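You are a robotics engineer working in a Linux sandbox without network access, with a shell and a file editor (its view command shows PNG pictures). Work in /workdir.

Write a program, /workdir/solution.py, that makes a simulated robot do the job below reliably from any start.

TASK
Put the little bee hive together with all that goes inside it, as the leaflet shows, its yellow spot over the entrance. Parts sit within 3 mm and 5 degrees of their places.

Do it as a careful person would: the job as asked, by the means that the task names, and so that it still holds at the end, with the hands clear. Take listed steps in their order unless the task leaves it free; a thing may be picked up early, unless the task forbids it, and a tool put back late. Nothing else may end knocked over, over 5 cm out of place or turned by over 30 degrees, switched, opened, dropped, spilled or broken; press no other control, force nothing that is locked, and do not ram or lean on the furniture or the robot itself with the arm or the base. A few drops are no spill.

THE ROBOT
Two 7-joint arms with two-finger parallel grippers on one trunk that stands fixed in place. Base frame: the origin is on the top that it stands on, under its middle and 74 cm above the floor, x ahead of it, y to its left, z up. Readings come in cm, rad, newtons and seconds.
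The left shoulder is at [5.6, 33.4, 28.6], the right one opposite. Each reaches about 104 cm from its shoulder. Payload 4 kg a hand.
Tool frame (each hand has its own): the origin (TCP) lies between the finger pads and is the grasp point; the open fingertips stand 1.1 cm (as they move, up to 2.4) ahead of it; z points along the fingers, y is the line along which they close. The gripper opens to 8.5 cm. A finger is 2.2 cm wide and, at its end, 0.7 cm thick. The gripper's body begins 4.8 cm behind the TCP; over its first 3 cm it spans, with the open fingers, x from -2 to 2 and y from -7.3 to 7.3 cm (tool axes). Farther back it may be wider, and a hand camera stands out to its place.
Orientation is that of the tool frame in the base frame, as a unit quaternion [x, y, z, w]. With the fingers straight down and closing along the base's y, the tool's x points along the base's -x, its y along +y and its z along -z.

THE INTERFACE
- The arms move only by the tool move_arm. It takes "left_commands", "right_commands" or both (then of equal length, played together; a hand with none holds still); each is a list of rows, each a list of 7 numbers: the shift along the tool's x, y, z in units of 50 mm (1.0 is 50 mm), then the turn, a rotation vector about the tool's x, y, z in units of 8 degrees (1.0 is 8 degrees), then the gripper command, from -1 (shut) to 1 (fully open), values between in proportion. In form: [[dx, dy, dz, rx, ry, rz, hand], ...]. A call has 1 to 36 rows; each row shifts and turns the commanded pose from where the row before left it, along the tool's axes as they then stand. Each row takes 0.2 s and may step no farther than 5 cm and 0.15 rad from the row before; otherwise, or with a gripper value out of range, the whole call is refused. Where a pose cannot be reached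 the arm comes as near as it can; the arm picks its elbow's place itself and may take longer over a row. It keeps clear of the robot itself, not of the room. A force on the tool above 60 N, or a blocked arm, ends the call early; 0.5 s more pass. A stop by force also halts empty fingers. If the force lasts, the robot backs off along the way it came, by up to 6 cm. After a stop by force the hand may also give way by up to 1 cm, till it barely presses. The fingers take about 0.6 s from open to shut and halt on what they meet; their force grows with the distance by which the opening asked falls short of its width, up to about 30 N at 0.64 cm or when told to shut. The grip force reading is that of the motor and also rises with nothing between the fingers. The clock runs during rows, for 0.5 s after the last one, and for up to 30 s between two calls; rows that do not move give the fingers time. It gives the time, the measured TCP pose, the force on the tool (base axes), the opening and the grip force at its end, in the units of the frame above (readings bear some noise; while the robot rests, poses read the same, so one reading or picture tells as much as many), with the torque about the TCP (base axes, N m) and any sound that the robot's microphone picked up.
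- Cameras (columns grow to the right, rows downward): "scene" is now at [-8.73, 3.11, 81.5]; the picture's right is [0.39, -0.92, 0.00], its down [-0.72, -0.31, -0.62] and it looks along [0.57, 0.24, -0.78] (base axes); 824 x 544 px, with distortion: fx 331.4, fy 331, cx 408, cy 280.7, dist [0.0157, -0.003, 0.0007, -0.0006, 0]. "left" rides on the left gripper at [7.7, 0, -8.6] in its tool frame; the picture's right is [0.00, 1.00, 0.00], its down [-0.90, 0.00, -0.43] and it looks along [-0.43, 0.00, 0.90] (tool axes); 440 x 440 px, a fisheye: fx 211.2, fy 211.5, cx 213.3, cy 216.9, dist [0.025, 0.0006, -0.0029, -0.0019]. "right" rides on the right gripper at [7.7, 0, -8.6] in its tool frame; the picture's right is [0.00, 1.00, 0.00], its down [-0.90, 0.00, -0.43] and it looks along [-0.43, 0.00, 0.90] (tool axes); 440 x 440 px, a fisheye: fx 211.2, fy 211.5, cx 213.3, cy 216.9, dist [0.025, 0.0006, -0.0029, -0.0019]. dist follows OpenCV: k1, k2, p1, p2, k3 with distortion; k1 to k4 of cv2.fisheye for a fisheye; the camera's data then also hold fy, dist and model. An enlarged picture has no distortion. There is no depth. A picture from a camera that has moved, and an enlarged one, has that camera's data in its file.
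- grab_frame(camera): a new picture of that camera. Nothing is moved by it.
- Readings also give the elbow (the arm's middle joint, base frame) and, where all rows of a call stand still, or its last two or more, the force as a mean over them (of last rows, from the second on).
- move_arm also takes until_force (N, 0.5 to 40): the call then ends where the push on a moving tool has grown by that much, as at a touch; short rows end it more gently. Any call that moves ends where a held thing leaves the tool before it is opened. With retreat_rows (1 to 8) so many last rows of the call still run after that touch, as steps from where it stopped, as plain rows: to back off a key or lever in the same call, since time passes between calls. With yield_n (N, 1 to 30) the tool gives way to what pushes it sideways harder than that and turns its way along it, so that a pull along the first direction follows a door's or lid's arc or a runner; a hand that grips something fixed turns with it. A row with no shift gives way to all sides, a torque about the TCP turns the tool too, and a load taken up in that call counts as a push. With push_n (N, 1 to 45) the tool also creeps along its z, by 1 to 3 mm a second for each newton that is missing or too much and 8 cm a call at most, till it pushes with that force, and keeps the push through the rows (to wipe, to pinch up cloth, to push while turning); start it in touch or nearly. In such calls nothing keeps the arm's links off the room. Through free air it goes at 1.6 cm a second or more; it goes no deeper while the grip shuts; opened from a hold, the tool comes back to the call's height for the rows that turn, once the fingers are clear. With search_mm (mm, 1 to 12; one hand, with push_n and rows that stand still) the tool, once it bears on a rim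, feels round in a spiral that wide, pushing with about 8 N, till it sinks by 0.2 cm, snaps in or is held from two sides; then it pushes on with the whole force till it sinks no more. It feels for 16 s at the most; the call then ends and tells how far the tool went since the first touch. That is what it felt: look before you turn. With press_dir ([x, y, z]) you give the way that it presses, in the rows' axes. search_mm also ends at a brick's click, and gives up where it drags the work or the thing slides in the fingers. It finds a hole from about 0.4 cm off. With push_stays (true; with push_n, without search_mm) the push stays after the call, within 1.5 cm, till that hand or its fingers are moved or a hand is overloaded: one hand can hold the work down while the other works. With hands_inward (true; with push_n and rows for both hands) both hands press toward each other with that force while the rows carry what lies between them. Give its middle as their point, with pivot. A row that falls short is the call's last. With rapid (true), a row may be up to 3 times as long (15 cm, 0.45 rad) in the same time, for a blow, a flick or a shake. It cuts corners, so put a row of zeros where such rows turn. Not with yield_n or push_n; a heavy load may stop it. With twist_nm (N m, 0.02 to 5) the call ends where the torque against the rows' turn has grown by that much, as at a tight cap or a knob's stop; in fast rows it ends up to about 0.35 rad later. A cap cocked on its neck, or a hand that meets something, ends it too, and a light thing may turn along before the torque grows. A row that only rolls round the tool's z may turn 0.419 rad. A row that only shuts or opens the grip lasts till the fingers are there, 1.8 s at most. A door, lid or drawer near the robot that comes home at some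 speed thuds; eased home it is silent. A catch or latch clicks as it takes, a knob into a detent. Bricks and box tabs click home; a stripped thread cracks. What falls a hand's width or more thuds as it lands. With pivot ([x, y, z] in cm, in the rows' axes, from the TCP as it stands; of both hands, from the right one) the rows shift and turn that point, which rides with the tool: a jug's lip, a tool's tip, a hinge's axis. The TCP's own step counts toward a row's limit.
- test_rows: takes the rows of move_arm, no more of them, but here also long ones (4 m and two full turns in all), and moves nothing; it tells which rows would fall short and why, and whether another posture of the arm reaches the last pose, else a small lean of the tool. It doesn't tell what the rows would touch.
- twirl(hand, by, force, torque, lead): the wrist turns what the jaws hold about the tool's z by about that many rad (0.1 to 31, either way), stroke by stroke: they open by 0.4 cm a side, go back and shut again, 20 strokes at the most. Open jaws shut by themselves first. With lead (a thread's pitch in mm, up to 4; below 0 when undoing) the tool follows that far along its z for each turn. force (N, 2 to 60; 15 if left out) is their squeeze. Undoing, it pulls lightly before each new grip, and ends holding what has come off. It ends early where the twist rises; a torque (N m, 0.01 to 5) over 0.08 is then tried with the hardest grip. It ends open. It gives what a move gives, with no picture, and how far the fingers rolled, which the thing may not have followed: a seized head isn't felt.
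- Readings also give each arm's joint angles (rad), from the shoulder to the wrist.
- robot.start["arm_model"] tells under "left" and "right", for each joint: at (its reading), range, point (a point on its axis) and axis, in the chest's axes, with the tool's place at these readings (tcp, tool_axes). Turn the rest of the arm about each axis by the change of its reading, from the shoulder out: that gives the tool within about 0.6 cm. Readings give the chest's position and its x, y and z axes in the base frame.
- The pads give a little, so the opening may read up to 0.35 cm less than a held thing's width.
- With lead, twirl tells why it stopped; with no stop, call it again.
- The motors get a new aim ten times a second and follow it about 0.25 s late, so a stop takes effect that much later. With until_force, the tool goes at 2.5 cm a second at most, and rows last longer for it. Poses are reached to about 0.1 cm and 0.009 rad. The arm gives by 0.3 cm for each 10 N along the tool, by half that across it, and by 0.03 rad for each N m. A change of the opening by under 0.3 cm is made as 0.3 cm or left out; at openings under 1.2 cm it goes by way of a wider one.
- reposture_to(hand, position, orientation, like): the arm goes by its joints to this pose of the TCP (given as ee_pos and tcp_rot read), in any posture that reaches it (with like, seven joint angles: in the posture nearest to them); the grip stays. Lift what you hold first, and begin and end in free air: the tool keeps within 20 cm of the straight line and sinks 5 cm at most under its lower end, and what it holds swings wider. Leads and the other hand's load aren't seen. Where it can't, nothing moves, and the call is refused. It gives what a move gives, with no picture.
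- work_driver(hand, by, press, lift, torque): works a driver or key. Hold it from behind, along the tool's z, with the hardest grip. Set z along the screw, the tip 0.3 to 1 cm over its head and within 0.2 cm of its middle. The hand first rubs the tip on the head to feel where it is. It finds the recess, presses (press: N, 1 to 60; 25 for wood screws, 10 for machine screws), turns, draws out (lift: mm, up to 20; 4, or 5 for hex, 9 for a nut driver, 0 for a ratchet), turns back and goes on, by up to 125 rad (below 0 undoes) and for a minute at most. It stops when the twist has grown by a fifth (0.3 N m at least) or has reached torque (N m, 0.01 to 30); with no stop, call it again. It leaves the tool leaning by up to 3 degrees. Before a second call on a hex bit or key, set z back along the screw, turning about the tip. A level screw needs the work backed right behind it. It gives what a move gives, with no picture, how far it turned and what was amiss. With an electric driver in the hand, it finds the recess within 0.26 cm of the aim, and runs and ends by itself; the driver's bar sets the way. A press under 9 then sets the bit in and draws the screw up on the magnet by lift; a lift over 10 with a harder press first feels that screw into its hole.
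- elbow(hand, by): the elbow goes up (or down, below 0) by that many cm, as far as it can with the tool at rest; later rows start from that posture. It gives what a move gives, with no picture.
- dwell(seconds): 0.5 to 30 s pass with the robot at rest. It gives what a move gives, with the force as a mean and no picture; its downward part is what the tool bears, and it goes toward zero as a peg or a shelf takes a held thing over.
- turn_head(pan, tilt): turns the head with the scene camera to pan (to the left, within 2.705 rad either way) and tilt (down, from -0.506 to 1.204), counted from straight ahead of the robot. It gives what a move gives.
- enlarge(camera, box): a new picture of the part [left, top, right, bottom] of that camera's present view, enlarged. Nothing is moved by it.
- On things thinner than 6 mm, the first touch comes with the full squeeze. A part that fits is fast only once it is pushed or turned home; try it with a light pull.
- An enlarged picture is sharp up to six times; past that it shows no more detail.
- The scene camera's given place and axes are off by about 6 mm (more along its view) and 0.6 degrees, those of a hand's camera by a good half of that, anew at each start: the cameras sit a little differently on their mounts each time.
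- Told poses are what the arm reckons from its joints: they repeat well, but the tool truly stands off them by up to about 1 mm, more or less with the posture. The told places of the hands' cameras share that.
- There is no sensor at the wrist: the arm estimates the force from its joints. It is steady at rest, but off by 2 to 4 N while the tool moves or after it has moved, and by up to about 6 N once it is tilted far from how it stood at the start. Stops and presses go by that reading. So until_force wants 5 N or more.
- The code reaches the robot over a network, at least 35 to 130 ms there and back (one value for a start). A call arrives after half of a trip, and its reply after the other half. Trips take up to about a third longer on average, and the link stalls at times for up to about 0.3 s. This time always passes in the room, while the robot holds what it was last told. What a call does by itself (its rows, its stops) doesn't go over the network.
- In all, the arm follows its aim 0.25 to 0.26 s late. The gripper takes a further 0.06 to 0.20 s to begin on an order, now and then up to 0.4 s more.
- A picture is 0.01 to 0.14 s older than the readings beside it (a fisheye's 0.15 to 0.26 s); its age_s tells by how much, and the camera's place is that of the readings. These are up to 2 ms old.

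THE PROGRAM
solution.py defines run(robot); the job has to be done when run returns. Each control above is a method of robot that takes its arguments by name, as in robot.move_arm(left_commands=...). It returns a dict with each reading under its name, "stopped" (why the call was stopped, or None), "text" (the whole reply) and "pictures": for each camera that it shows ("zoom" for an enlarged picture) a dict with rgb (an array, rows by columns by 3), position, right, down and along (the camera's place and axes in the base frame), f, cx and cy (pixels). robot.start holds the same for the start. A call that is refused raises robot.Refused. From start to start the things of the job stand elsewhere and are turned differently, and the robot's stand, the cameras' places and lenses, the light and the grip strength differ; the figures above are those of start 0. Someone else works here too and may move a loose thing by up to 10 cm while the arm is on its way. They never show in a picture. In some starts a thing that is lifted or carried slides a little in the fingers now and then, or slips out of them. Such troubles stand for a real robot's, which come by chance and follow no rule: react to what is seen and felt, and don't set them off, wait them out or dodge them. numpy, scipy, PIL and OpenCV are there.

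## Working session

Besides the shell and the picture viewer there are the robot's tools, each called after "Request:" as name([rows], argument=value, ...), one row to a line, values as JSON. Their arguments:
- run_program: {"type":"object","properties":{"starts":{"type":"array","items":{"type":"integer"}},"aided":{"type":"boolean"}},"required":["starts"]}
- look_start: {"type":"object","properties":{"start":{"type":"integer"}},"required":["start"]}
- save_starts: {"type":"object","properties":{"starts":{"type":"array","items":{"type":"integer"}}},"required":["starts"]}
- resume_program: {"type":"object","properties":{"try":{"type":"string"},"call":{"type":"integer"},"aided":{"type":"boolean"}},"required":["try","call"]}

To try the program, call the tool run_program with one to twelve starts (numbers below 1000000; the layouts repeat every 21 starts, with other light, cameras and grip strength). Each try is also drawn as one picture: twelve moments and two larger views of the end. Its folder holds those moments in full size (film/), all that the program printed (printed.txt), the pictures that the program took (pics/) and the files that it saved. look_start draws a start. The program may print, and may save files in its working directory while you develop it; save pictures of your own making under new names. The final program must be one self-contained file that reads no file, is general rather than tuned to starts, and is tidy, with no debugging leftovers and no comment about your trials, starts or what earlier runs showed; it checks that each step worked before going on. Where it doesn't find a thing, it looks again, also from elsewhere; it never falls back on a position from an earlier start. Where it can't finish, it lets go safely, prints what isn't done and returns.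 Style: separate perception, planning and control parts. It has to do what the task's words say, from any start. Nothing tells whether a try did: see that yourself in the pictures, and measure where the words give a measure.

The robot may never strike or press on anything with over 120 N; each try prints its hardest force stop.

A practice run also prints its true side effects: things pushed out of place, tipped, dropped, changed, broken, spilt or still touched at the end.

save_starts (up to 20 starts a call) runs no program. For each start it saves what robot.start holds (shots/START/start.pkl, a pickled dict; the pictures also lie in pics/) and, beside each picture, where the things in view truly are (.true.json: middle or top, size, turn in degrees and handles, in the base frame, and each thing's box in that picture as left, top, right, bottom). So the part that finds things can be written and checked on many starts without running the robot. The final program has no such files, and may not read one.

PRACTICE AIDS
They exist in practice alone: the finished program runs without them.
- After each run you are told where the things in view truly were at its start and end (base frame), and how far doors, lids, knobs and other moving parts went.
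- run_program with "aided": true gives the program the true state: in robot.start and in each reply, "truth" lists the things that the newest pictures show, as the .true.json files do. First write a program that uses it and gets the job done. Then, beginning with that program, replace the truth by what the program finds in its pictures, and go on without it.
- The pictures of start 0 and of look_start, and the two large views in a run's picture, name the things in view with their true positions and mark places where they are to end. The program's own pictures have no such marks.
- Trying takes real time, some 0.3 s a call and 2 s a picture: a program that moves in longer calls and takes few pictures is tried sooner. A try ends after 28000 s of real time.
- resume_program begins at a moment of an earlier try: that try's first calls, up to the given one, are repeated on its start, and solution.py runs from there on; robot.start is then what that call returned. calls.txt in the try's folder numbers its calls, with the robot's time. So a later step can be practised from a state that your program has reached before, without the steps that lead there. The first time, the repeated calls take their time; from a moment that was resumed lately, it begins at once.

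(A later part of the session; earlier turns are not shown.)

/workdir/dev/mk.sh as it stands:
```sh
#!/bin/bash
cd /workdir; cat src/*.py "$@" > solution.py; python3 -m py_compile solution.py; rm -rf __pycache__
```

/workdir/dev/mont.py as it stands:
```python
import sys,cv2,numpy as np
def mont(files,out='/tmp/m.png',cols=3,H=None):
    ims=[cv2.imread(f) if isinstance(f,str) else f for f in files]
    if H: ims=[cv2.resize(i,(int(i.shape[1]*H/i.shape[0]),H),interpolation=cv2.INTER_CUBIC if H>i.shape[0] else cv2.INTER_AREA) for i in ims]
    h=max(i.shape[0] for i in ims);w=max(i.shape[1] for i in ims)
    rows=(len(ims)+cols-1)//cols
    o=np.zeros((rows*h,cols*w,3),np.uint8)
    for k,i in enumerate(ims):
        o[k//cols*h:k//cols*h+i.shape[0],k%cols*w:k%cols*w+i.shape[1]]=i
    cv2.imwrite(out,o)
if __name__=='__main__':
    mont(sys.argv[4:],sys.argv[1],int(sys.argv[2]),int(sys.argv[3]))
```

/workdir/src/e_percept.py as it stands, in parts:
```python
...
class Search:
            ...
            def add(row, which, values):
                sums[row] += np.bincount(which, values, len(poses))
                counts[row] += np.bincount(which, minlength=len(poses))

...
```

```bash
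cd /workdir && cat src/f_planning*
```

```text
# ======================================================================== planning

class Setback(Exception):
    """Something went wrong that another attempt may mend."""


class Impasse(Exception):
    """The job cannot be taken further."""


@dataclass(frozen=True)
class Step:
    """A part, what bears it, its seat there, how far above the seat the two first meet and the push that it needs."""
    kind: str
    base: str
    seat: tuple
    entry: float
    press: float = 0.0


STEPS = (
    Step("block", "floor", (4.55, ENTRANCE, 1.2), 1.4),
    Step("body", "floor", (-1.25, 0, 2.6), 0.95),
    Step("excluder", "body", (0, GROOVE, -1.4), 11.4),
    *(Step("frame", "body", (0, slot, 0.8), 9.2) for slot in FRAME_SLOTS),
    Step("feeder", "body", (0, FEEDER_SLOT, 3.4), 7.3),
    Step("fondant", "feeder", (0, 0, 0.35), 7.15),
    Step("crown", "body", (0, 0, 10), 0.9),
    Step("cork", "crown", (0, BIG_HOLE, 1.1), 0.7, press=14),
    Step("plug", "crown", (0, SMALL_HOLE, -0.7), 2.5, press=14),
    Step("roof", "crown", (0, 0, -0.8), 4.5),
)

# ------------------------------------------------------------------------ grips

TILTS = np.radians([0, 8, -8, 15, -15, 23, -23, 32, -32, 45, -45])
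FAN = np.radians(np.arange(0, 360, 15))
DIAMETERS = [np.array([-np.sin(angle), np.cos(angle), 0]) for angle in FAN[:12]]


@dataclass(frozen=True, eq=False)
class Grip:
    """In a part's frame: the tool, the way that it comes in, the width between the pads, and how poor a choice it is."""
    tool: np.ndarray
    way: np.ndarray
    width: float
    cost: float


@dataclass(frozen=True)
class Handling:
    grips: list  # with which the part can be put in
    pinches: list  # with which it can be taken up when it has fallen over, to be handed on
    spins: int = 2  # how many ways round it fits
    release: float = 1.2  # how far the fingers open to let go
    soft: bool = False


def pinch(point, axis, angle, beyond, width):
    """The tool closing along an axis and turned about it, with its fingertips so far beyond a point."""
    ahead = X if axis[2] else -Z
    tool = pose(turn=axis * angle) @ pose(turn=np.c_[np.cross(axis, ahead), axis, ahead])
    return shifted(tool, point + tool[:3, 2] * (beyond - fingertip(width)))


def from_above(spots, width, depths, tilts=TILTS):
    """Grips at points of a part's top, each with its line of closing; the fingers reach down to the depths."""
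    beyond = lambda depth, tilt: (depth / 2 - 1.1 * abs(np.sin(tilt))) / np.cos(tilt)
    return [Grip(pinch(spot - Z * depth / 2, side * axis, tilt, beyond(depth, tilt), width),
                 -Z, width, 4 * abs(tilt) + 1.5 * min(rank, 2) + 3 * shallow)
            for (rank, (spot, axis)), (shallow, depth), tilt, side
            in product(enumerate(spots), enumerate(depths), tilts, SIDES)]


def all_round(spots, width, beyonds, angles=FAN, cost=0.0):
    """Grips at points within a part from all sides of the line of closing; the fingers reach so far beyond them."""
    tools = [(pinch(spot, side * axis, angle, beyond, width), shallow)
             for (spot, axis), (shallow, beyond), angle, side in product(spots, enumerate(beyonds), angles, SIDES)]
    return [Grip(tool, tool[:3, 2], width, cost + 2 * shallow) for tool, shallow in tools]


def walls(x, y, z):
    return ((-x, 0, z), X), ((x, 0, z), X), ((0, -y, z), Y), ((0, y, z), Y)


def along_x(xs, z, axis):
    return [((x, 0, z), axis) for x in xs]


def along_y(ys, z, axis):
    return [((0, y, z), axis) for y in ys]


def across(z):
    return [(z * Z, axis) for axis in DIAMETERS]


FLAT = FAN[[6, 18]]
HANDLING = {
    "block": Handling(
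        from_above(along_y((0, -1.5, 1.5), 1.4, X), 1.2, (1.2, 0.9)),
        all_round(along_y((0,), 0.7, Y), 6.0, (0.3, 0)) + all_round(along_y((-2, 2), 0.7, Z), 1.4, (0.3, 0), cost=1)
        + all_round(along_y((-2, 2), 0.7, X), 1.2, (0.3, 0), cost=1), release=0.8),
    "body": Handling(
        from_above(walls(5.8, 8.9, 10), 1.2, (3.2, 2.6)), all_round(walls(5.8, 8.9, 1.5), 1.2, (1.5, 0)), spins=1),
    "excluder": Handling(
        from_above(along_x((0, -2.5, 2.5), 12.1, Y), 0.4, (2.4, 1.4)),
        all_round([spot for z in (1.2, 6, 11) for spot in along_x((-4, 4), z, Y)], 0.4, (1,))),
    "frame": Handling(
        from_above(along_x((0, -2.5, 2.5), 10.1, Y), 1.4, (1.7, 1.1, 0.6)),
        all_round([spot for z in (0.5, 4, 9.2) for spot in along_x((-4.4, 4.4), z, Y)], 1.4, (1,))
        + all_round(along_x((-4.5, 4.5), 4, X), 0.53, (-0.25,), FLAT)
        + all_round(along_x((0, -2.7, 2.7), 0.3, Z), 0.6, (-0.25,), FLAT, cost=1)
        + all_round(along_x((-2.7, 2.7), 9.35, Z), 1.5, (-0.25,), FLAT), release=0.4),
    "feeder": Handling(
        from_above(along_x((0, -2, 2), 7.5, Y), 4.2, (1.6, 0.8)),
        all_round(along_x((-3.5, 3.5), 3, Y), 4.2, (1, 0)) + all_round(along_x((-3.5, 3.5), 3.75, Z), 7.5, (1, 0), cost=1),
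        release=0.6),
    "fondant": Handling(
        from_above(along_x((0, -2, 2), 6.8, Y), 3.2, (1.9, 1.0)),
        all_round(along_x((-2.8, 2.8), 2.5, Y), 3.2, (1, 0)) + all_round(along_x((-2.8, 2.8), 3.4, Z), 6.8, (1, 0), cost=1),
        release=0.5, soft=True),
    "crown": Handling(
        from_above(walls(6.1, 9.2, 3.7), 0.6, (1.7, 1.3)), all_round(walls(6.1, 9.2, 0), 0.6, (1, 0.4)), spins=1),
    "cork": Handling(
        from_above(across(2.1), 3.2, (1.15, 0.8), TILTS[:7]), all_round(across(1.4), 3.2, (0.5, 0.3)), spins=4, release=0.8),
    "plug": Handling(
        from_above(across(3.8), 2.2, (1.1, 0.8), TILTS[:7]), all_round(across(1.0), 1.2, (0.5, 0.25)), spins=4, release=0.8),
    "roof": Handling(
        from_above(along_y((0,), 7.2, X), 1.76, (1.8, 1.3)), all_round(walls(6.9, 10, 1.5), 0.6, (1.5, 0))),
}

# ------------------------------------------------------------------------ plans

HOVER, STAGE = 2.5, 9.0  # fingertips off a part, and off one that the other hand holds
LIFT, APPROACH = 4.0, 2.5  # a part off its place, and over its entry
EMPTY_ROOM, LOADED_ROOM = 4.0, 2.4  # round a hand on its way
MEETING_POINTS = list(product((48, 55), (-10, 0, 10), (24, 30, 36)))
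MEETING_TURNS = Rotation.random(2000, 0).as_matrix()

# The table, and the room on the robot's side of the board in which the leaflet stands; in the board's frame.
KEEP_OUT = Shape([box(span(45), span(70), (-3, 0), "table"),
                  prism(1, (-24, 45), [(-15.5, 0), (-32, 27.5), (-45, 27.5), (-45, 0)], "leaflet")])


def miss_of(thing, seat):
    """How a part stands off a pose: the shift of its middle, its tilt and its turn."""
    local = inverse(seat) @ thing.pose
    turn = 0.0 if thing.kind in ROUND else np.arctan2(local[1, 0], local[0, 0])
    period = 2 * np.pi / HANDLING[thing.kind].spins
    return (transform(local, thing.shape.middle) - thing.shape.middle, tilt_of(local),
            abs((turn + period / 2) % period - period / 2))


def seated(thing, seat, slack=1.0):
    shift, tilt, turn = miss_of(thing, seat)
    return max(length(shift[:2]) / 0.26, abs(shift[2]) / 0.2, tilt / 0.065, turn / 0.065) < slack


def strain(hand, tool):
    """How awkward a pose is for the arm."""
    angles = lean_and_roll(tool)
    return max(length(wrist_of(tool) - shoulder(hand)) - 66, 0) / 3 + 0.1 * angles[3] ** 2 + length(angles[:3]) ** 2


def cheapest_first(options):
    return [option for _, option in sorted(options, key=lambda each: each[0])]


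def station(point, roll, height):
    """A pose from which a hand's camera looks down on a point."""
    return pose((point[0] - (1 if roll else 5), point[1], height), -0.21 * Y) @ pose(turn=roll * Z) @ FACING


def route(hand, start, end, load, obstacles, room, rise=0.0):
    """Waypoints straight up, across and straight down: the lowest way that leaves room, or None."""
    raised = lambda tool, height: shifted(tool, Z * max(height - tool[2, 3], 0))
    first = start[2, 3] + rise
    for margin, height in product((room, room / 2, room / 5), min(first, end[2, 3]) + np.arange(0, 29, 1.5)):
        up, over = raised(start, max(height, first)), raised(end, height)
        count = 3 + int(length(over[:3, 3] - up[:3, 3]) / 2.5 + 8 * angle_between(up, over))
        way = [between(up, over, share) for share in np.linspace(0, 1, count)]
        if all(within_reach(hand, tool) for tool in way[int(height <= start[2, 3]):]) \
                and all(gap(load(tool), obstacles, margin + 0.1) >= margin for tool in way[1:]):
            return [up, over, end]
    return None


@dataclass(eq=False)
class Plan:
    """How one hand takes a part to a place: to its seat, or to where the other hand takes it over."""
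    thing: Thing
    hand: str
    grip: Grip
    base: Thing
    place: np.ndarray = None  # in the base's frame
    entry: float = 0.0
    press: float = 0.0
    opening: float = FULL_OPENING
    taker: "Plan" = None

    @property
    def grasp(self):
        return self.thing.pose @ self.grip.tool

    @property
    def released(self):
        """The opening with which the fingers let go."""
        return np.clip(self.grip.width + HANDLING[self.thing.kind].release, 1.6, FULL_OPENING)

    def drawn_back(self, tool, room=HOVER):
        """The tool, drawn back from where it grips until the fingertips are so far off the part."""
        way, tips = self.grip.way, [(side * 1.1, 0, fingertip(self.grip.width)) for side in SIDES]
        depth = (transform(self.grip.tool, tips) @ way).max() - (self.thing.shape.corners @ way).min()
        return tool @ pose(-self.grip.tool[:3, :3].T @ way * (depth + room))

    def clear(self, tool, opening, obstacles, margin):
        """Whether the hand has room at a grip and on its way in or out."""
        back = self.drawn_back(tool)
        return all(gap(hand_solids(tool + (back - tool) * share, opening), obstacles, margin + 0.1) > margin
                   for share in (0, 0.3, 0.6, 1))

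    def seat(self, height=0.0):
        return shifted(self.base.pose @ self.place, Z * height)

    def tool(self, height=0.0):
        return self.seat(height) @ self.grip.tool

    def load(self, tool):
        return [*hand_solids(tool, self.grip.width), (self.thing.shape, tool @ inverse(self.grip.tool))]


class Planner:
    """Chooses grips, places and where to look from."""

    def __init__(self, scene):
        self.scene = scene
        self.tried = []  # a grip that has been used on the present part is a second choice

    def obstacles(self, *left_out):
        return [*solids_of(without(self.scene.things, *left_out)), (KEEP_OUT, self.scene.one("board").pose)]

    def watcher(self, plan):
        return hand_solids(self.post(other_hand(plan.hand)), FULL_OPENING)

    def around(self, plan):
        """What the hand and its load have to keep clear of."""
        return self.obstacles(plan.thing) + self.watcher(plan)

    def next_part(self, step):
        """Of the loose parts for a step, the one nearest to the hive."""
        self.tried = []
        return min((thing for thing in self.scene.loose if thing.kind == step.kind),
                   key=lambda thing: length(thing.middle - self.scene.hive[0].middle))

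    def seat(self, step):
        return self.scene.one(step.base).pose @ pose(step.seat)

    def plan(self, step, thing):
        """The best plan for a part as it lies: with one hand if that can be done, else with two."""
        for plan in chain(self.direct(step, thing), self.relays(step, thing)):
            self.tried.append(plan.grip)
            return plan
        raise Setback("no hand can take the part as it lies")

    def grasps(self, thing, grips):
        """The hands and grips with which a part is within reach, each with its cost."""
        aside = thing.middle[1] - self.scene.hive[0].middle[1]
        for (hand, side), grip in product(HANDS.items(), grips):
            tool = thing.pose @ grip.tool
            if tool[2, 2] < -0.2 and within_reach(hand, tool) and within_reach(hand, shifted(tool, Z * (LIFT + 2))):
                yield grip.cost + strain(hand, tool) + max(-aside * side - 8, 0) / 3 + self.tried.count(grip), hand, grip

    def finishes(self, step, thing, hand, grip):
        """The plans in which a hand with this grip reaches the seat, each with its cost."""
        spins = HANDLING[step.kind].spins
        for spin in np.arange(spins) * 2 * np.pi / spins:
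            plan = Plan(thing, hand, grip, self.scene.one(step.base), pose(step.seat, Z * spin), step.entry, step.press)
            if within_reach(hand, plan.tool()) and within_reach(hand, plan.tool(step.entry + 2 * APPROACH)):
                yield strain(hand, plan.tool()), plan

    def direct(self, step, thing):
        for plan in cheapest_first((cost + more + 0.5 * angle_between(plan.grasp, plan.tool()), plan)
                                   for cost, hand, grip in self.grasps(thing, HANDLING[step.kind].grips)
                                   for more, plan in self.finishes(step, thing, hand, grip)):
            if self.drop(plan) is not None and self.can_take(plan) \
                    and self.can_carry(plan, plan.grasp, plan.tool(plan.entry + APPROACH), LIFT):
                yield plan

    def relays(self, step, thing):
        handling = HANDLING[step.kind]
        givers = cheapest_first((cost, Plan(thing, hand, grip, self.scene.one("board")))
                                for cost, hand, grip in self.grasps(thing, handling.pinches + handling.grips))
        for giver in islice(filter(self.can_take, givers), 16):
            for giver.taker in islice(self.takers(step, giver, giver.grasp), 3):
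                if self.meet(giver, giver.taker):
                    yield giver

    def takers(self, step, giver, tool):
        """The plans in which the other hand takes a part from one that holds it with its tool at a pose."""
        holding = hand_solids(tool, giver.grip.width)
        for plan in cheapest_first((grip.cost + cost, plan) for grip in HANDLING[step.kind].grips
                                   for cost, plan in self.finishes(step, giver.thing, other_hand(giver.hand), grip)):
            if giver.clear(tool, giver.released, hand_solids(plan.grasp, plan.grip.width), 0.35) \
                    and self.open_for(plan, holding, 0.35) and self.drop(plan) is not None:
                yield plan

    def meet(self, giver, taker):
        """Gives the giver a place in the air at which both hands have room. False if there is none."""
        options, turns = [], MEETING_TURNS
        for plan in (giver, taker):
            ways = turns @ plan.grip.tool[:3, 2]
            turns = turns[(ways[:, 2] < 0.1) & (ways[:, 1] * HANDS[plan.hand] < -0.3)]
        for turn, point in product(turns, MEETING_POINTS):
            frame = pose(point - turn @ giver.thing.shape.middle, turn)
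            tools = [(plan, frame @ plan.grip.tool) for plan in (giver, taker)]
            if all(within_reach(plan.hand, tool) and within_reach(plan.hand, plan.drawn_back(tool, STAGE))
                   for plan, tool in tools):
                options.append((sum(strain(plan.hand, tool) for plan, tool in tools) + point[2] / 20, frame))
        roomy = (frame for frame in cheapest_first(options) if all(
            gap(plan.load(frame @ plan.grip.tool), self.around(giver) if plan is giver else self.obstacles(plan.thing), 4) == 4
            for plan in (giver, taker)))
        for frame in islice(roomy, 4):
            giver.place, took = inverse(giver.base.pose) @ frame, frame @ taker.grip.tool
            if self.can_carry(giver, giver.grasp, giver.tool(), LIFT) \
                    and self.can_carry(taker, took, taker.tool(taker.entry + APPROACH), 0) \
                    and self.can_travel(taker, taker.drawn_back(took, STAGE), giver.load(giver.tool())):
                return True
        return False

    def can_take(self, plan):
        return self.open_for(plan, self.around(plan), 0.04) \
            and self.can_travel(plan, plan.drawn_back(plan.grasp), self.watcher(plan) + solids_of([plan.thing]))

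    def can_travel(self, plan, end, others):
        return route(plan.hand, self.post(plan.hand), end, lambda tool: hand_solids(tool, plan.opening),
                     self.obstacles(plan.thing) + others, EMPTY_ROOM) is not None

    def can_carry(self, plan, start, end, rise):
        return route(plan.hand, start, end, plan.load, self.around(plan), LOADED_ROOM, rise) is not None

    @staticmethod
    def open_for(plan, obstacles, margin):
        """Gives a plan the widest opening that has room on the way in. False if there is none."""
        fits = lambda room: plan.clear(plan.grasp, plan.grip.width + room, obstacles, margin)
        if not (fits(0.35) and plan.clear(plan.grasp, plan.grip.width + 0.35, solids_of([plan.thing]), 0.04)):
            return False
        plan.opening = plan.grip.width + next((room for room in (2.0, 1.4, 0.9, 0.6) if fits(room) and fits(1.3 * room)
                                               and plan.grip.width + room <= FULL_OPENING), 0.35)
        return True

    def drop(self, plan):
        """How far above its seat a part has to be let go for the fingers to stay clear; None if too far."""
        obstacles, most = self.obstacles(plan.thing), 0.0 if plan.press else 0.4 * plan.entry
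        clear = lambda height: all(gap(hand_solids(plan.tool(height), opening), obstacles, 0.2) > 0.06
                                   for opening in (plan.released, plan.grip.width))
        return next(height for height in (*np.arange(0, most, 0.1), most) if clear(height)) if clear(most) else None

    def resting_place(self, plan):
        """The tool's pose with which a held part stands on the roomiest spot of the board that the hand reaches."""
        board = self.scene.one("board")
        spots = grid(bounds(board.shape.corners[:, :2], -7), 2.0).reshape(-1, 2)
        spots = transform(board.pose, np.c_[spots, np.full(len(spots), BOARD_HEIGHT)])
        taken = np.concatenate([transform(thing.pose, [*thing.shape.skin[::3], thing.shape.middle])
                                for thing in without(self.scene.things, board, plan.thing)])
        rooms = length((spots[:, None] - taken)[..., :2]).min(1)
        tools = (pose(spot, plan.seat()[:3, :3]) @ plan.grip.tool for spot in spots[np.argsort(-rooms)])
        return next(tool for tool in tools if within_reach(plan.hand, shifted(tool, Z * 12)))

    def post(self, hand):
        """Where an idle hand watches the hive from."""
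        side, middle = HANDS[hand], self.scene.hive[0].middle
        return pose((middle[0] - 6, middle[1] + 28.5 * side, 34), -0.26 * Y) @ pose(turn=-0.96 * side * X) @ FACING

    def lookout(self, hand, point, roll):
        """The pose nearest over a point from which a hand can look down on it."""
        height = self.scene.corners[:, 2].max() + 10
        poses = (station(point + (shoulder(hand) - point) * share, roll, height) for share in np.arange(0, 0.6, 0.04))
        return next((tool for tool in poses if within_reach(hand, tool)), self.post(hand))
```

```bash
cd /workdir && cat src/g_control* src/h_job*
```

```text
# ======================================================================== control

FAST, CARRYING, GENTLE, CREEPING = 4.8, 3.0, 1.0, 0.25  # cm a row


class Rig:
    """Moves the arms and the fingers and takes the pictures."""

    def __init__(self, robot):
        self.robot, self.reading = robot, robot.start
        self.opening = dict.fromkeys(HANDS, FULL_OPENING)
        self.aim = {hand: self.tool(hand) for hand in HANDS}  # the orientation last commanded
        pictures = robot.start["pictures"]
        self.lenses = {camera: Lens(pictures[camera]) for camera in (*HANDS, "scene")}
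        self.mounts = {hand: inverse(self.tool(hand)) @ camera_pose(pictures[hand]) for hand in HANDS}
        self.head = camera_pose(pictures["scene"])

    def tool(self, hand):
        return pose(self.reading[f"{hand}_ee_pos"], Rotation.from_quat(self.reading[f"{hand}_tcp_rot"]).as_matrix())

    def width(self, hand):
        return self.reading[f"{hand}_grip_width"]

    def force(self, hand):
        return np.array(self.reading[f"{hand}_ft_force"])

    def still_row(self, hand):
        return [0.0] * 6 + [2 * self.opening[hand] / FULL_OPENING - 1]

    def rows(self, hand, waypoints, speed):
        """Eased rows from the present pose through the waypoints, and the orientation that each commands."""
        here, aim = self.tool(hand), self.aim[hand]
        lag = pose(turn=here[:3, :3].T @ aim[:3, :3])
        rows, last = [], here
        for goal in waypoints:
            sweep = length(lean_and_roll(goal) - lean_and_roll(here))
            effort = max(length(goal[:3, 3] - here[:3, 3]) / speed, sweep / min(0.115, speed / 25))
            count = int(np.ceil(1.5 * effort)) if effort > 1 else 1
            for share in np.arange(1, count + 1) / count:
                point = between(here, goal, share * share * (3 - 2 * share))
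                shift = aim[:3, :3].T @ (point[:3, 3] - last[:3, 3])
                turn = turn_of(inverse(aim) @ point @ lag)
                last, aim = point, point @ lag
                rows.append(([*map(float, shift / 5), *map(float, np.degrees(turn) / 8), self.still_row(hand)[6]], aim))
            here = goal
        return rows

    def move(self, paths, speed=FAST, guard=None, rest=0):
        """Takes hands through their waypoints. Returns why the move was stopped, or None."""
        plans = {hand: self.rows(hand, waypoints, speed) for hand, waypoints in paths.items()}
        count = max(map(len, plans.values())) + rest
        for hand, plan in plans.items():
            plan += [(self.still_row(hand), plan[-1][1])] * (count - len(plan))
        for first in range(0, count, 36):
            batch = {hand: plan[first:first + 36] for hand, plan in plans.items()}
            self.reading = self.robot.move_arm(
                **{f"{hand}_commands": [row for row, _ in plan] for hand, plan in batch.items()},
                **({"until_force": guard} if guard else {}))
            stopped = self.reading["stopped"]
            for hand, plan in batch.items():
                aims = [aim for _, aim in plan]
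                if stopped:
                    self.aim[hand] = min([self.aim[hand], *aims], key=lambda aim: self.offset(hand, aim))
                else:
                    self.aim[hand] = aims[-1]
            if stopped:
                return stopped
        return None

    def offset(self, hand, goal):
        """How far the tool is from a pose; a turn counts as the way of a point 10 cm out."""
        here = self.tool(hand)
        return length(goal[:3, 3] - here[:3, 3]) + 10 * angle_between(here, goal)

    def settle(self, hand, goal, point):
        """Works off the arm's friction until a point that rides with the tool is over where the goal puts it."""
        local = transform(inverse(goal), point)
        for _ in range(3):
            here = self.tool(hand)
            miss = point - transform(here, local)
            level = angle_between(here, goal) < 0.01
            if level and length(miss[:2]) < 0.05:
                break
            stopped = self.move({hand: [shifted(here, miss) if level else goal]}, GENTLE, rest=1)
            if stopped:
                return stopped
        return None

    def jaws(self, hand, opening):
        self.opening[hand] = float(np.clip(opening, 0, FULL_OPENING))
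        self.reading = self.robot.move_arm(**{f"{hand}_commands": [self.still_row(hand)]})

    def raise_elbow(self, hand, goal):
        """Goes to a pose in the posture with the elbow up and the wrist unwound."""
        line = goal[:3, 3] - shoulder(hand)
        self.reading = self.robot.reposture_to(
            hand=hand, position=goal[:3, 3].tolist(),
            orientation=Rotation.from_matrix(goal[:3, :3]).as_quat().tolist(),
            like=[float(-HANDS[hand] * np.arctan2(line[1], line[0])), 0.2, 0.0, 1.55, 0.0, 1.1, 0.0])
        self.aim[hand] = self.tool(hand) if self.offset(hand, goal) > 0.6 else goal

    def face(self, point):
        """Turns the head to a point."""
        line = point - self.head[:3, 3]
        self.reading = self.robot.turn_head(pan=float(np.arctan2(point[1], point[0])),
                                            tilt=float(np.arctan2(-line[2], length(line[:2]))))
        self.head = camera_pose(self.picture("scene"))

    def picture(self, camera, points=None):
        """A picture, enlarged to the points if any are given."""
        place = self.head if camera == "scene" else self.tool(camera) @ self.mounts[camera]
        window = None if points is None else self.lenses[camera].window(transform(inverse(place), points))
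        if window is None:
            return self.robot.grab_frame(camera=camera)["pictures"][camera]
        return self.robot.enlarge(camera=camera, box=window)["pictures"]["zoom"]


# ======================================================================== the job

WORK_AREA = np.array([(39, -40, 0), (83, 64, 8)], float)  # the part of the table that both arms serve
ATTEMPTS = 14
GUARD = 8.0  # N
GATE = 0.8  # a part over its entry, for the last look before it goes in
NUDGES = ((0, 0), (0, 0), (0.07, 0), (-0.07, 0), (0, 0.07), (0, -0.07))


class Job:
    def __init__(self, robot):
        self.rig, self.scene = Rig(robot), Scene()
        self.planner = Planner(self.scene)
        self.hand = "left"  # the one at work
        self.held = None  # the plan of the part that is in a hand
        self.home = None  # the tool's pose where it took that part up
        self.least_width = 0.0  # of the fingers while the part is between them
        self.rolls = cycle((0, 1.3, -1.3, 0.6, 1.9, -0.6))  # of the hand for one look after another
        self.doubts = []

    # -------------------------------------------------------------------- looking

    def look(self, camera, points=None):
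        rig = self.rig
        solids = [solid for hand in HANDS for solid in hand_solids(rig.tool(hand), rig.width(hand), hand != camera)]
        limbs = np.concatenate([np.linspace(rig.reading[f"{hand}_elbow"], joint, 10) for hand in HANDS
                                for joint in (shoulder(hand), wrist_of(rig.tool(hand)))])
        return View(rig.picture(camera, points), self.scene.mounts[camera], solids, limbs)

    def look_at_seat(self, plan):
        """Views of a part and its seat from the hand at work, the idle hand and the head."""
        near = np.concatenate([plan.thing.corners, transform(plan.seat(plan.step.entry), plan.thing.shape.corners)])
        wide = box_round(np.concatenate([near, plan.base.corners]), 0.5)
        return [self.look(self.hand, box_round(near, 2)), self.look(other_hand(self.hand), wide), self.look("scene", wide)]

    def clear_view(self):
        """Brings both arms up and aside, elbows high, and turns the head to the table."""
        rig = self.rig
        rig.move({hand: [shifted(rig.tool(hand), Z * (36 - rig.tool(hand)[2, 3])),
                         pose((48, 36 * side, 36), rig.tool(hand)[:3, :3])] for hand, side in HANDS.items()})
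        for hand, side in HANDS.items():
            rig.raise_elbow(hand, pose((52, 42 * side, 34), -0.26 * Y) @ FACING)
        rig.face(WORK_AREA.mean(0))

    def survey(self):
        """Finds the whole kit: the large parts with the head, then all of it from above."""
        rig, scene = self.rig, self.scene
        area, views = WORK_AREA[:, :2], []
        for aside, height in ((21, 22), (13, 27), (29, 25)):
            head = self.look("scene", box_round(WORK_AREA))
            scene.discover([head], LANDMARKS, area)
            middle = np.mean(bounds(scene.corners) if len(scene.things) > 2 else WORK_AREA, 0)
            hands = []
            for roll in (0, 1.4, -1.4) if aside > 20 else (0, 1.4):
                rig.move({hand: [station(middle + Y * aside * side, roll * side, height)]
                          for hand, side in HANDS.items()}, rest=3)
                hands += [self.look(hand) for hand in HANDS]
            scene.discover(hands, LANDMARKS, area)
            scene.calibrate(head, hands)
            views = [*views[:7], head, *hands]
            scene.discover(views, KIT, area)
            if not scene.missing(KIT):
                scene.refine(views)
                scene.hive = [scene.one("floor")]
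                return
        raise Impasse("not found: " + ", ".join(scene.missing(KIT)))

    def search(self, thing, seat):
        """Finds a part that is not where it should be: round its last place first, then all over the board."""
        scene, last = self.scene, thing.middle
        thing.settled = False
        patches = transform(scene.one("board").pose, np.outer((-33, -11, 11, 33), Y))
        views = []
        for point, reach in ((last, 13), (last, 17), *((patch, 21) for patch in patches[length(patches - last).argsort()])):
            aside = point[1] - scene.hive[0].middle[1]
            self.take_turn(self.hand if aside * HANDS[self.hand] > -12 else other_hand(self.hand))
            area = scene.area(point, reach)
            region = box_round(np.c_[area, (0, 12)])
            views = views[:2] if point is last else []
            for _ in range(2):
                self.travel(self.hand, self.planner.lookout(self.hand, point, next(self.rolls)), FULL_OPENING)
                views.append(self.look(self.hand, region))
            views += [self.look(other_hand(self.hand), region), self.look("scene", region)]
            if scene.hive_evidence(views) < SURE:
                scene.trace_hive(views)
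            if scene.recover(views, thing, area, [thing.pose, seat()]):
                return
        raise Impasse(f"the {thing.kind} is nowhere to be seen")

    # -------------------------------------------------------------------- moving

    def check(self, stopped):
        """Notes where the held part has got to, and whether it is still held."""
        plan = self.held
        if plan and plan.hand == self.hand:
            plan.thing.pose = self.rig.tool(plan.hand) @ inverse(plan.grip.tool)
        if plan and (self.rig.width(plan.hand) < self.least_width or "left the tool" in (stopped or "")):
            self.held = None
            raise Setback("the part slipped out")

    def go(self, waypoints, speed, hand=None, rest=2):
        stopped = self.rig.move({hand or self.hand: waypoints}, speed, rest=rest)
        self.check(stopped)
        if stopped:
            raise Setback(stopped)

    def feel_towards(self, goal, speed, guard=GUARD):
        """Moves until the hand or its load meets something. True if it got to the goal."""
        rig = self.rig
        before, last_stop = rig.force(self.hand), None
        for _ in range(3):
            stopped = rig.move({self.hand: [goal]}, speed, guard)
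            self.check(stopped)
            if not stopped or length(rig.force(self.hand) - before) > 0.7 * guard \
                    or last_stop is not None and rig.offset(self.hand, last_stop) < 0.4:
                break
            last_stop = rig.tool(self.hand)
        return not stopped

    def rise(self, height, speed=GENTLE):
        self.go([shifted(self.rig.tool(self.hand), Z * height)], speed, rest=0)

    def way_to(self, hand, goal, load, room, rise=0.0):
        rig, other = self.rig, other_hand(hand)
        carried = self.held.thing if self.held and self.held.hand == hand else None
        way = route(hand, rig.tool(hand), goal, load,
                    self.planner.obstacles(carried) + hand_solids(rig.tool(other), rig.width(other)), room, rise)
        if way is None:
            raise Setback("there is no way for the hand")
        return way

    def travel(self, hand, goal, opening):
        """Takes an empty hand to a pose, over everything in between."""
        rig = self.rig
        if rig.offset(hand, goal) > 1 or abs(rig.opening[hand] - opening) > 0.3:
            way = self.way_to(hand, goal, lambda tool: hand_solids(tool, opening), EMPTY_ROOM)
            rig.opening[hand] = opening
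            self.go(way, FAST, hand, rest=3)

    def take_turn(self, hand):
        """Gives the work to one hand; the other goes to watch."""
        self.hand = hand
        self.travel(other_hand(hand), self.planner.post(other_hand(hand)), FULL_OPENING)

    def carry(self, goal):
        """Lifts the held part free, all the way with care where it is in the hive, and takes it to a pose."""
        part, hive = self.held.thing.corners, np.concatenate([thing.corners for thing in self.scene.hive])
        low, high = bounds(hive)
        inside = ((part.mean(0) > low) & (part.mean(0) < high))[:2].all()
        height = max(2.0, (high[2] + 0.5 - part[:, 2].min()) * inside)
        if not self.feel_towards(shifted(self.rig.tool(self.hand), Z * height), GENTLE, 2 * GUARD):
            raise Setback("the part is stuck")
        rise = max(LIFT - height, 0) if self.home is not None else 0
        self.go(self.way_to(self.hand, goal, self.held.load, LOADED_ROOM, rise), CARRYING)
        if self.rig.offset(self.hand, goal) > 2:
            raise Setback("the arm falls short")

    # -------------------------------------------------------------------- taking

    def pick(self, plan):
        """Takes a part up. False if it turned out to lie elsewhere and needs a new plan."""
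        scene, thing, planned = self.scene, plan.thing, plan.grasp
        self.take_turn(plan.hand)
        self.travel(self.hand, plan.drawn_back(planned), plan.opening)
        views = [self.look(self.hand, box_round(thing.corners, 3)), self.look("scene", box_round(scene.corners))]
        if not thing.settled or tilt_of(thing.pose) > 0.1:
            views += [self.look(camera, box_round(thing.corners, 5)) for camera in (other_hand(self.hand), "scene")]
        scene.refresh(views)
        if not scene.confirm(views, thing):
            raise Setback("the part is not where it was")
        if length(plan.grasp[:3, 3] - planned[:3, 3]) > 1 or angle_between(plan.grasp, planned) > 0.15:
            return False
        self.grasp(plan)
        self.home = self.rig.tool(self.hand)
        return True

    def grasp(self, plan):
        """Brings the fingers round a part from just off it, sees that it is between them, and shuts them."""
        rig, thing = self.rig, plan.thing
        self.go([plan.drawn_back(plan.grasp)], 1.5 * GENTLE, rest=0)
        if rig.offset(self.hand, plan.drawn_back(plan.grasp)) > 1:
            raise Setback("the arm falls short")
        self.feel_towards(plan.grasp, GENTLE / 2)
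        views = [self.look(self.hand, box_round(thing.corners, 2)), self.look("scene", box_round(thing.corners, 4))]
        if not self.scene.confirm(views, thing) or rig.offset(self.hand, plan.grasp) > 0.9:
            raise Setback("the part is not between the fingers")
        self.squeeze(plan.grip.width, HANDLING[thing.kind].soft)
        self.held, thing.settled = plan, False

    def squeeze(self, width, soft):
        """Shuts the fingers on a part; on a soft one by small steps, and only until it is held."""
        rig = self.rig
        for opening in np.arange(width + 0.27, width - 0.7, -0.31) if soft else (0,):
            rig.jaws(self.hand, opening)
            if rig.width(self.hand) < width and rig.reading[f"{self.hand}_grasp_force"] > 4.5:
                break
        if not max(width - 0.38, 0.12) < rig.width(self.hand) < width + 0.3:
            raise Setback("the fingers did not close on the part")
        self.least_width = 0.7 * opening + 0.3 * rig.width(self.hand)

    def hand_over(self, step, giver):
        """Holds a part out and takes it with the other hand. Returns that hand's plan."""
        rig, thing, planned = self.rig, giver.thing, giver.taker
        self.carry(giver.tool())
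        self.hand, tool = planned.hand, rig.tool(giver.hand)
        try:
            self.travel(self.hand, planned.drawn_back(planned.grasp, STAGE), planned.opening)
            self.measure(giver, [self.look(camera, box_round(thing.corners, 3)) for camera in (*HANDS, "scene")])
            taker = next((plan for plan in self.planner.takers(step, giver, tool) if within_reach(plan.hand, plan.grasp)
                          and angle_between(plan.grasp, rig.tool(self.hand)) < 0.45), None)
            if taker is None:
                raise Setback("the part cannot be taken over as it is held")
            rig.opening[self.hand] = taker.opening
            self.grasp(taker)
        except Setback:
            self.back_off(STAGE)
            self.take_turn(giver.hand)
            raise
        self.home = None
        self.let_go(giver, STAGE)
        self.take_turn(taker.hand)
        return taker

    def let_go(self, plan, room=HOVER):
        self.held = None if self.held is plan else self.held
        self.rig.jaws(plan.hand, plan.released)
        self.go([plan.drawn_back(self.rig.tool(plan.hand), room)], 1.5 * GENTLE, plan.hand)

    def back_off(self, distance):
        """Opens the empty hand and draws it back along its fingers."""
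        rig = self.rig
        rig.jaws(self.hand, max(rig.opening[self.hand], rig.width(self.hand) + 0.6, 1.6))
        rig.move({self.hand: [rig.tool(self.hand) @ pose(-distance * Z)]}, 1.5 * GENTLE)

    def put_down(self):
        """Sets the held part down where it was taken up, or else at a free spot."""
        goal = self.planner.resting_place(self.held) if self.home is None else self.home
        if self.rig.offset(self.hand, goal) > 2.5:
            self.carry(shifted(goal, Z * LIFT))
        self.feel_towards(shifted(goal, -0.1 * Z), GENTLE / 2)
        self.let_go(self.held)

    # -------------------------------------------------------------------- fitting

    def measure(self, plan, views=None):
        """Sees how the part sits in the fingers and where the hive stands."""
        tool, before = self.rig.tool(plan.hand), plan.thing.pose
        if not self.scene.measure(views or self.look_at_seat(plan), plan.thing, tool):
            plan.thing.pose = before
            raise Setback("the held part or the hive cannot be made out")
        plan.grip = replace(plan.grip, tool=inverse(plan.thing.pose) @ tool)

    def drop_of(self, plan):
        drop = self.planner.drop(plan)
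        if drop is None:
            raise Setback("the part sits badly in the fingers")
        return drop

    def align(self, plan, height, level, nudge):
        """Brings the part's middle line, at a level above its foot, right over the seat. False if it can't."""
        goal = lambda: shifted(plan.tool(height()), (*nudge, 0))
        for _ in range(4):
            if not self.feel_towards(goal(), GENTLE / 2):
                return False
            self.measure(plan)
            tool, corners = goal(), plan.thing.shape.corners
            aimed = tool @ inverse(plan.grip.tool)
            if length((plan.thing.corners - transform(aimed, corners)) * (1, 1, 0.5)).max() < 0.3:
                stopped = self.rig.settle(self.hand, tool, transform(aimed, Z * level))
                self.check(stopped)
                return not stopped
        return False

    def touch_down(self, goal, press=0.0):
        """Sets the part down on its place, pushes it home if it needs that, and eases off."""
        before = self.rig.force(self.hand)
        self.feel_towards(shifted(goal, -Z * (0.1 + 0.04 * press)), CREEPING, max(press, GUARD))
        push = (self.rig.force(self.hand) - before)[2]
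        if push > 5:
            self.rise(0.03 * (push - 2), CREEPING)

    def lower(self, plan, nudge):
        """Lets the part down from the gate. True if it may be let go where it then is."""
        goal, drop = lambda height: shifted(plan.tool(height), (*nudge, 0)), self.drop_of(plan)
        legs = [(plan.entry - 0.5, CREEPING), (drop + 0.8, GENTLE / 2)] if plan.entry > drop + 3 else []
        if all(self.feel_towards(goal(height), speed) for height, speed in legs):
            if drop == 0:
                self.touch_down(goal(0), plan.press)
            elif self.align(plan, lambda: self.drop_of(plan), plan.thing.shape.high[2], nudge):
                return True
        self.measure(plan)
        return seated(plan.thing, plan.seat())

    def insert(self, plan):
        """Takes the held part to the hive, lets it into its seat and sees how it sits there."""
        self.carry(plan.tool(plan.entry + APPROACH))
        self.measure(plan)
        for nudge in NUDGES:
            if self.align(plan, lambda: plan.entry + GATE, 0, nudge) and self.lower(plan, nudge):
                break
            self.rise(max(plan.seat(plan.entry + GATE + 0.5)[2, 3] - plan.thing.pose[2, 3], 0.5))
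        else:
            raise Setback("the part does not go in")
        self.let_go(plan)
        plan.thing.pose = plan.seat()
        if not self.scene.measure(self.look_at_seat(plan), plan.thing):
            raise Setback("the part is not at its seat")

    def build_in(self, step):
        """Brings the next part to its seat, whatever happens to it on the way."""
        thing, seat, lost = self.planner.next_part(step), lambda: self.planner.seat(step), False
        for _ in range(ATTEMPTS):
            try:
                if lost:
                    self.put_down() if self.held else self.back_off(3)
                    self.search(thing, seat)
                else:
                    plan = self.planner.plan(step, thing)
                    if self.pick(plan):
                        self.insert(self.hand_over(step, plan) if plan.taker else plan)
                lost = False
            except Setback:
                lost = True
            if not lost and seated(thing, seat()):
                break
        else:
            if self.held or not seated(thing, seat(), slack=2):
                raise Impasse(f"the {step.kind} could not be brought to its seat")
            self.doubts.append(step.kind)
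        self.scene.take_in(thing, seat())

    def stand_back(self):
        """Leaves both hands empty and clear of the hive."""
        if self.held:
            self.feel_towards(shifted(self.rig.tool(self.hand), -Z * self.held.thing.corners[:, 2].min()), GENTLE)
            self.let_go(self.held)
        for hand in HANDS if self.scene.hive else ():
            self.travel(hand, self.planner.post(hand), FULL_OPENING)


def run(robot):
    job, left = Job(robot), list(STEPS)
    try:
        job.clear_view()
        job.survey()
        while left:
            job.build_in(left[0])
            left.pop(0)
    except (Impasse, robot.Refused) as reason:
        print(f"Stopped: {reason}. Not in place: {', '.join(step.kind for step in left)}.")
    try:
        job.stand_back()
    except (Setback, robot.Refused) as reason:
        print(f"The hands could not go back to their posts: {reason}.")
    if job.doubts:
        print(f"Not quite in place: {', '.join(job.doubts)}.")
    elif not left:
        print("The hive is together.")
```

```bash
cd /workdir && cat dev/tail.py dev/snap.py
```

```text
# ---- development harness
import pickle, time, traceback, zlib
np.set_printoptions(precision=2, suppress=True, linewidth=200)
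NAMES = {'hive floor':'floor','entrance block':'block','hive body':'body','queen excluder':'excluder','wax frame':'frame','frame feeder':'feeder','fondant block':'fondant','crown board':'crown','feed hole cork':'cork','queen cell plug':'plug','hive roof':'roof'}
class D: log=None; t=0; truth=[]; snaps=[]; notes=[]; job=None; pics=0; depth=0
def L(*a):
    print('%6.1f'%D.t, *a, file=D.log, flush=True)
def NOTE(*a):
    L('!!',*a); D.notes.append('%.0f '%D.t+' '.join(map(str,a))[:110])
class Proxy:
    def __init__(s,r): s._r=r; s.start=r.start; s.Refused=r.Refused
    def __getattr__(s,n):
        f=getattr(s._r,n)
        def g(**k):
            r=f(**k); D.t=r.get('time_s',D.t)
            if n in('grab_frame','enlarge'): D.pics+=1
            if 'truth' in r: D.truth=r['truth']
            if r.get('stopped'): L('   stop:',r['stopped'][:90],[r[h+'_ft_force'] for h in HANDS if h+'_commands' in k])
            for l in r.get('text','').split('\n'):
                if 'heard' in l: NOTE(l)
            return r
        return g
def TR(thing):
    c=[t for t in D.truth if NAMES.get(t['name'])==thing.kind]
    if not c: return '-'
    t=min(c,key=lambda t:length(np.array(t['centre'])-thing.middle))
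    return 'true %s y%s t%s err %s'%(t['centre'],t['yaw'],t['tilt'],thing.middle-t['centre'])
def PS(thing): return '%s %s %s'%(thing.kind,thing.middle,np.degrees(turn_of(thing.pose)).round(1))
_vi=View.__init__
def vi(s,picture,mount,solids,limbs):
    _vi(s,picture,mount,solids,limbs); r=D.job.rig
    s.meta=dict(pic={k:v for k,v in picture.items() if k!='rgb'},crc=zlib.crc32(np.ascontiguousarray(picture['rgb']).tobytes()),cam=[c for c,m in D.job.scene.mounts.items() if m is mount][0],limbs=limbs,tools={h:r.tool(h) for h in HANDS},widths={h:r.width(h) for h in HANDS})
View.__init__=vi
def wrap_scene(name):
    f=getattr(Scene,name)
    def g(s,views,*a):
        thing=a[0] if a and isinstance(a[0],Thing) else None
        snap=dict(name=name,t=D.t,views=[v.meta for v in views],mounts={c:m.error.copy() for c,m in s.mounts.items()},settled=[t.settled for t in s.things],things=[(t.kind,t.pose.copy()) for t in s.things],hive=[s.things.index(t) for t in s.hive],thing=s.things.index(thing) if thing else None,args=a[1:] if thing else a,truth=D.truth)
        before=[t.pose.copy() for t in s.things];t0=time.process_time()
        r=f(s,views,*a); dt=time.process_time()-t0
        snap['after']=[(t.kind,t.pose.copy()) for t in s.things];snap['result']=r;D.snaps.append(snap);n=len(D.snaps)-1
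        if thing:
            b=before[s.things.index(thing)]
            L('  #%d'%n,name,r,PS(thing),'moved',thing.middle-transform(b,thing.shape.middle),'ev %.2f'%evidence(views,thing,s.things),[round(evidence([v],thing,s.things),2) for v in views],'hive %.2f'%s.hive_evidence(views) if name=='measure' else '',TR(thing),'cpu %.1f'%dt)
        elif name=='trace_hive': NOTE('#%d trace_hive'%n,r,s.hive[0].middle-transform(before[s.things.index(s.hive[0])],s.hive[0].shape.middle))
        elif name=='refresh': L('  #%d refresh'%n,'cpu %.1f'%dt,np.array([evidence(views,t,s.things,9) for t in s.things]))
        else: L('  #%d'%n,name,len(s.things),'cpu %.1f'%dt)
        return r
    setattr(Scene,name,g)
for n in('discover','confirm','recover','trace_hive','refresh','measure'): wrap_scene(n)
def wrap(cls,name,pre=None,post=None):
    f=getattr(cls,name)
    def g(s,*a,**k):
        if pre: pre(s,*a,**k)
        try: r=f(s,*a,**k)
        except (Setback,Impasse) as e:
            if not hasattr(e,'seen'): e.seen=1; NOTE(type(e).__name__,name,e)
            raise
        if post: post(s,r,*a,**k)
        return r
    setattr(cls,name,g)
def MS(plan,h=0):
    sh,ti,tu=miss_of(plan.thing,plan.seat(h)); return '%s tilt %.1f turn %.1f'%(sh,np.degrees(ti),np.degrees(tu))
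def TRM(plan):
    g=lambda th:min([t for t in D.truth if NAMES.get(t['name'])==th.kind] or [dict(centre=[np.nan]*3)],key=lambda t:length(np.array(t['centre'])-th.middle))['centre']
    return np.array(g(plan.thing))-g(plan.base)-(transform(plan.seat(),plan.thing.shape.middle)-plan.base.middle)
wrap(Job,'__init__',pre=lambda s,r:setattr(D,'job',s))
wrap(Job,'survey',post=lambda s,r:[L(' ',PS(t),TR(t)) for t in s.scene.things])
wrap(Job,'build_in',pre=lambda s,st:(L('=====',st.kind),SAVE()))
LR=lambda t:np.degrees(lean_and_roll(t))[[0,1,3]].round()
wrap(Planner,'plan',post=lambda s,p,*a:L(' plan',p.hand,LR(p.grasp),LR(p.tool()),'w',p.grip.width,'open',p.opening,*(('TAKER',p.tool()[:3,3],LR(p.seat()@p.taker.grip.tool),LR(p.taker.tool())) if p.taker else ())))
wrap(Job,'grasp',post=lambda s,r,p:L(' grasped',s.rig.width(s.hand),s.rig.reading[s.hand+'_grasp_force'],'F',s.rig.force(s.hand)))
wrap(Job,'feel_towards',post=lambda s,r,g,*a:L('   feel',r,s.rig.tool(s.hand)[:3,3]-g[:3,3],'F',s.rig.force(s.hand)))
wrap(Rig,'settle',post=lambda s,r,h,g,*a:L('   settle',s.tool(h)[:3,3]-g[:3,3],'%.3f'%angle_between(s.tool(h),g)))
def offs(s,r,w,sp,hand=None,**k):
    h=hand or s.hand;o=s.rig.offset(h,w[-1])
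    if o>.6: NOTE('SHORT go',h,s.rig.tool(h)[:3,3]-w[-1][:3,3],'%.2f'%o)
wrap(Job,'go',post=offs)
wrap(Job,'measure',post=lambda s,r,p,*a:None if a else L('   held miss',MS(p),'true',TRM(p)))
wrap(Job,'align',post=lambda s,r,p,h,*a:L(' align',r))
wrap(Job,'lower',post=lambda s,r,p,*a:L(' lower',r) if r else NOTE('lower failed',p.thing.kind,MS(p)))
wrap(Job,'insert',post=lambda s,r,p:L(' inspect',MS(p),'true',TRM(p)) if seated(p.thing,p.seat()) else NOTE('unseated',p.thing.kind,MS(p)))
wrap(Job,'hand_over',post=lambda s,r,*a:NOTE('handed over',r.thing.kind))
wrap(Job,'search',post=lambda s,r,t,*a:NOTE('found',PS(t),TR(t)[-22:]))
for n in('put_down','back_off','search','carry','let_go','hand_over','pick'): wrap(Job,n,pre=lambda s,*a,n=n:L(' >',n))
def SAVE(): pickle.dump(D.snaps,open('snaps.pkl','wb'))
_run=run
def run(robot):
    D.log=open('log.txt','w')
    try: _run(Proxy(robot))
    except Exception: L(traceback.format_exc()); print(traceback.format_exc()[-700:])
    SAVE(); print('t %.0f pics %d cpu %.0f'%(D.t,D.pics,time.process_time())); print('\n'.join(D.notes[:14]))
import sys,time,glob,pickle,zlib,os
sys.path.insert(0,'/workdir/dev')
exec(''.join(open(f).read() for f in sorted(glob.glob('/workdir/src/*.py'))))
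from mont import mont
np.set_printoptions(precision=2,suppress=True,linewidth=190)
NAMES = {'hive floor':'floor','entrance block':'block','hive body':'body','queen excluder':'excluder','wax frame':'frame','frame feeder':'feeder','fondant block':'fondant','crown board':'crown','feed hole cork':'cork','queen cell plug':'plug','hive roof':'roof'}
class Run:
    def __init__(s,name):
        s.dir='/workdir/runs/'+name;s.snaps=pickle.load(open(s.dir+'/snaps.pkl','rb'));f=s.dir+'/crc.pkl'
        if not os.path.exists(f): pickle.dump({zlib.crc32(np.ascontiguousarray(cv2.imread(p)[...,::-1]).tobytes()):p for p in glob.glob(s.dir+'/pics/*.png')},open(f,'wb'))
        s.crc=pickle.load(open(f,'rb'))
    def load(s,n,after=False):
        d=s.snaps[n];sc=Scene();sc.things=[Thing(k,p.copy()) for k,p in d['after' if after else 'things']];sc.hive=[sc.things[i] for i in d['hive']]
        for t,v in zip(sc.things,d.get('settled',())): t.settled=v
        for c,e in d['mounts'].items(): sc.mounts[c].error=e.copy()
        V=[]
        for m in d['views']:
            pic=dict(m['pic'],rgb=np.ascontiguousarray(cv2.imread(s.crc[m['crc']])[...,::-1]))
            V.append(View(pic,sc.mounts[m['cam']],[x for h in HANDS for x in hand_solids(m['tools'][h],m['widths'][h],h!=m['cam'])],m['limbs']));V[-1].meta=m
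        return sc,V,(sc.things[d['thing']] if d['thing'] is not None else None),d
def truth(d,thing):
    c=[t for t in d['truth'] if NAMES.get(t['name'])==thing.kind]
    return min(c,key=lambda t:length(np.array(t['centre'])-thing.middle)) if c else dict(centre=[np.nan]*3,tilt=0,yaw=0)
def draw(view,things,scenery,scale=1,crop=None):
    im=cv2.resize(view.rgb[...,::-1],None,fx=scale,fy=scale,interpolation=cv2.INTER_CUBIC)
    for k,t in enumerate(things):
        P,_=view.edges_of(t,scenery)
        for u in (view.project(P)+.5)*scale-.5: cv2.circle(im,tuple((u*16).round().astype(int)),12,(255,0,255) if k==0 else (255,255,0),-1,cv2.LINE_AA,4)
    if crop:
        u=view.project(things[0].middle)*scale;r=int(max(view.scale(things[0].middle)*things[0].shape.radius*crop*scale,30))
        im=cv2.getRectSubPix(im,(2*r,2*r),tuple(map(float,u)))
    return im
def show(run,ns,out='/tmp/m.png',crop=1.3,H=400,cols=3):
    R=Run(run);ims=[]
    for n in ns:
        sc,V,t,d=R.load(n,True)
        ims+=[draw(v,[t]+without(sc.hive,t),sc.things,2,crop) for v in V]
    mont(ims,out,cols,H)
if __name__=='__main__': show(sys.argv[1],list(map(int,sys.argv[2:])))
```

```bash
cd /workdir && sed -i 's/plan.seat(plan.step.entry)/plan.seat(plan.entry)/' src/h_job.py && cat > dev/lint.py <<'E'
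import ast,glob,builtins,re,collections
src=''.join(open(f).read() for f in sorted(glob.glob('/workdir/src/*.py')))
t=ast.parse(src)
stores=set();loads=collections.Counter();astore=set();aload=collections.Counter();top=set();meth=set()
for n in ast.walk(t):
    if isinstance(n,ast.Name):
        if isinstance(n.ctx,ast.Load): loads[n.id]+=1
        else: stores.add(n.id)
    elif isinstance(n,(ast.FunctionDef,ast.ClassDef)): stores.add(n.name);meth.add(n.name)
    elif isinstance(n,ast.arg): stores.add(n.arg)
    elif isinstance(n,ast.alias): stores.add(n.asname or n.name)
    elif isinstance(n,ast.ExceptHandler) and n.name: stores.add(n.name)
    elif isinstance(n,ast.Attribute):
        if isinstance(n.ctx,ast.Load): aload[n.attr]+=1
        else: astore.add(n.attr)
    if isinstance(n,ast.ClassDef):
        for b in n.body:
            if isinstance(b,ast.AnnAssign): astore.add(b.target.id)
print('undefined',[n for n in loads if n not in stores and not hasattr(builtins,n)])
print('unused',[n for n in stores if not loads[n] and not aload[n] and n not in('_','__init__','run','self')])
print('unused attrs',[n for n in astore if not aload[n]])
import numpy as np,cv2
from scipy.spatial.transform import Rotation
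known=set(dir(np))|set(dir(np.ndarray))|set(dir(cv2))|set(dir(Rotation))|set(dir(list))|set(dir(dict))|set(dir(str))|set(dir(np.linalg))|set(dir(np.random.default_rng(0)))
print('unknown attrs',[n for n in aload if n not in astore and n not in meth and n not in known])
print('long lines',[i+1 for i,l in enumerate(src.split('\n')) if len(l)>125], 'lines',src.count('\n'))
E
python3 dev/lint.py; grep -n "plan\.step\|\.step\b" src/*.py | head; dev/mk.sh dev/tail.py
```

```text
undefined []
unused ['LENS']
unused attrs []
unknown attrs ['vertices', 'default_rng', 'equations', 'start', 'move_arm', 'reposture_to', 'turn_head', 'Refused', 'simplices', 'neighbors', 'points', 'enlarge', 'grab_frame']
long lines [1432] lines 1967
src/e_percept.py:283:        self.step = np.clip(self.shape.radius / 4, 0.7, 2.5)
src/e_percept.py:284:        count = int(np.clip(1.3 * self.shape.radius / self.step, 3, 15)) * 4
src/e_percept.py:357:        spots = grid(area, self.step).reshape(-1, 2)
src/e_percept.py:362:        poses = self.best(self.best(poses, None, 4000), self.step, 14, apart=1.5 * self.step)
src/e_percept.py:363:        return self.narrow(poses, self.step, count=6)
src/e_percept.py:398:        spots = grid(area, self.step).reshape(-1, 2)
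src/e_percept.py:403:        poses = self.jostle(self.best(poses, self.step, 50, apart=1.5 * self.step), 1.5 * self.step, 4)
src/e_percept.py:405:        return [*poses, *self.jostle(self.around(poses[:1], np.zeros((1, 3)), flips), self.step, 8)]
```

```bash
cd /workdir && sed -i '/^LENS = /d' src/c_robot.py && dev/mk.sh dev/tail.py
```

```text
(no output)
```

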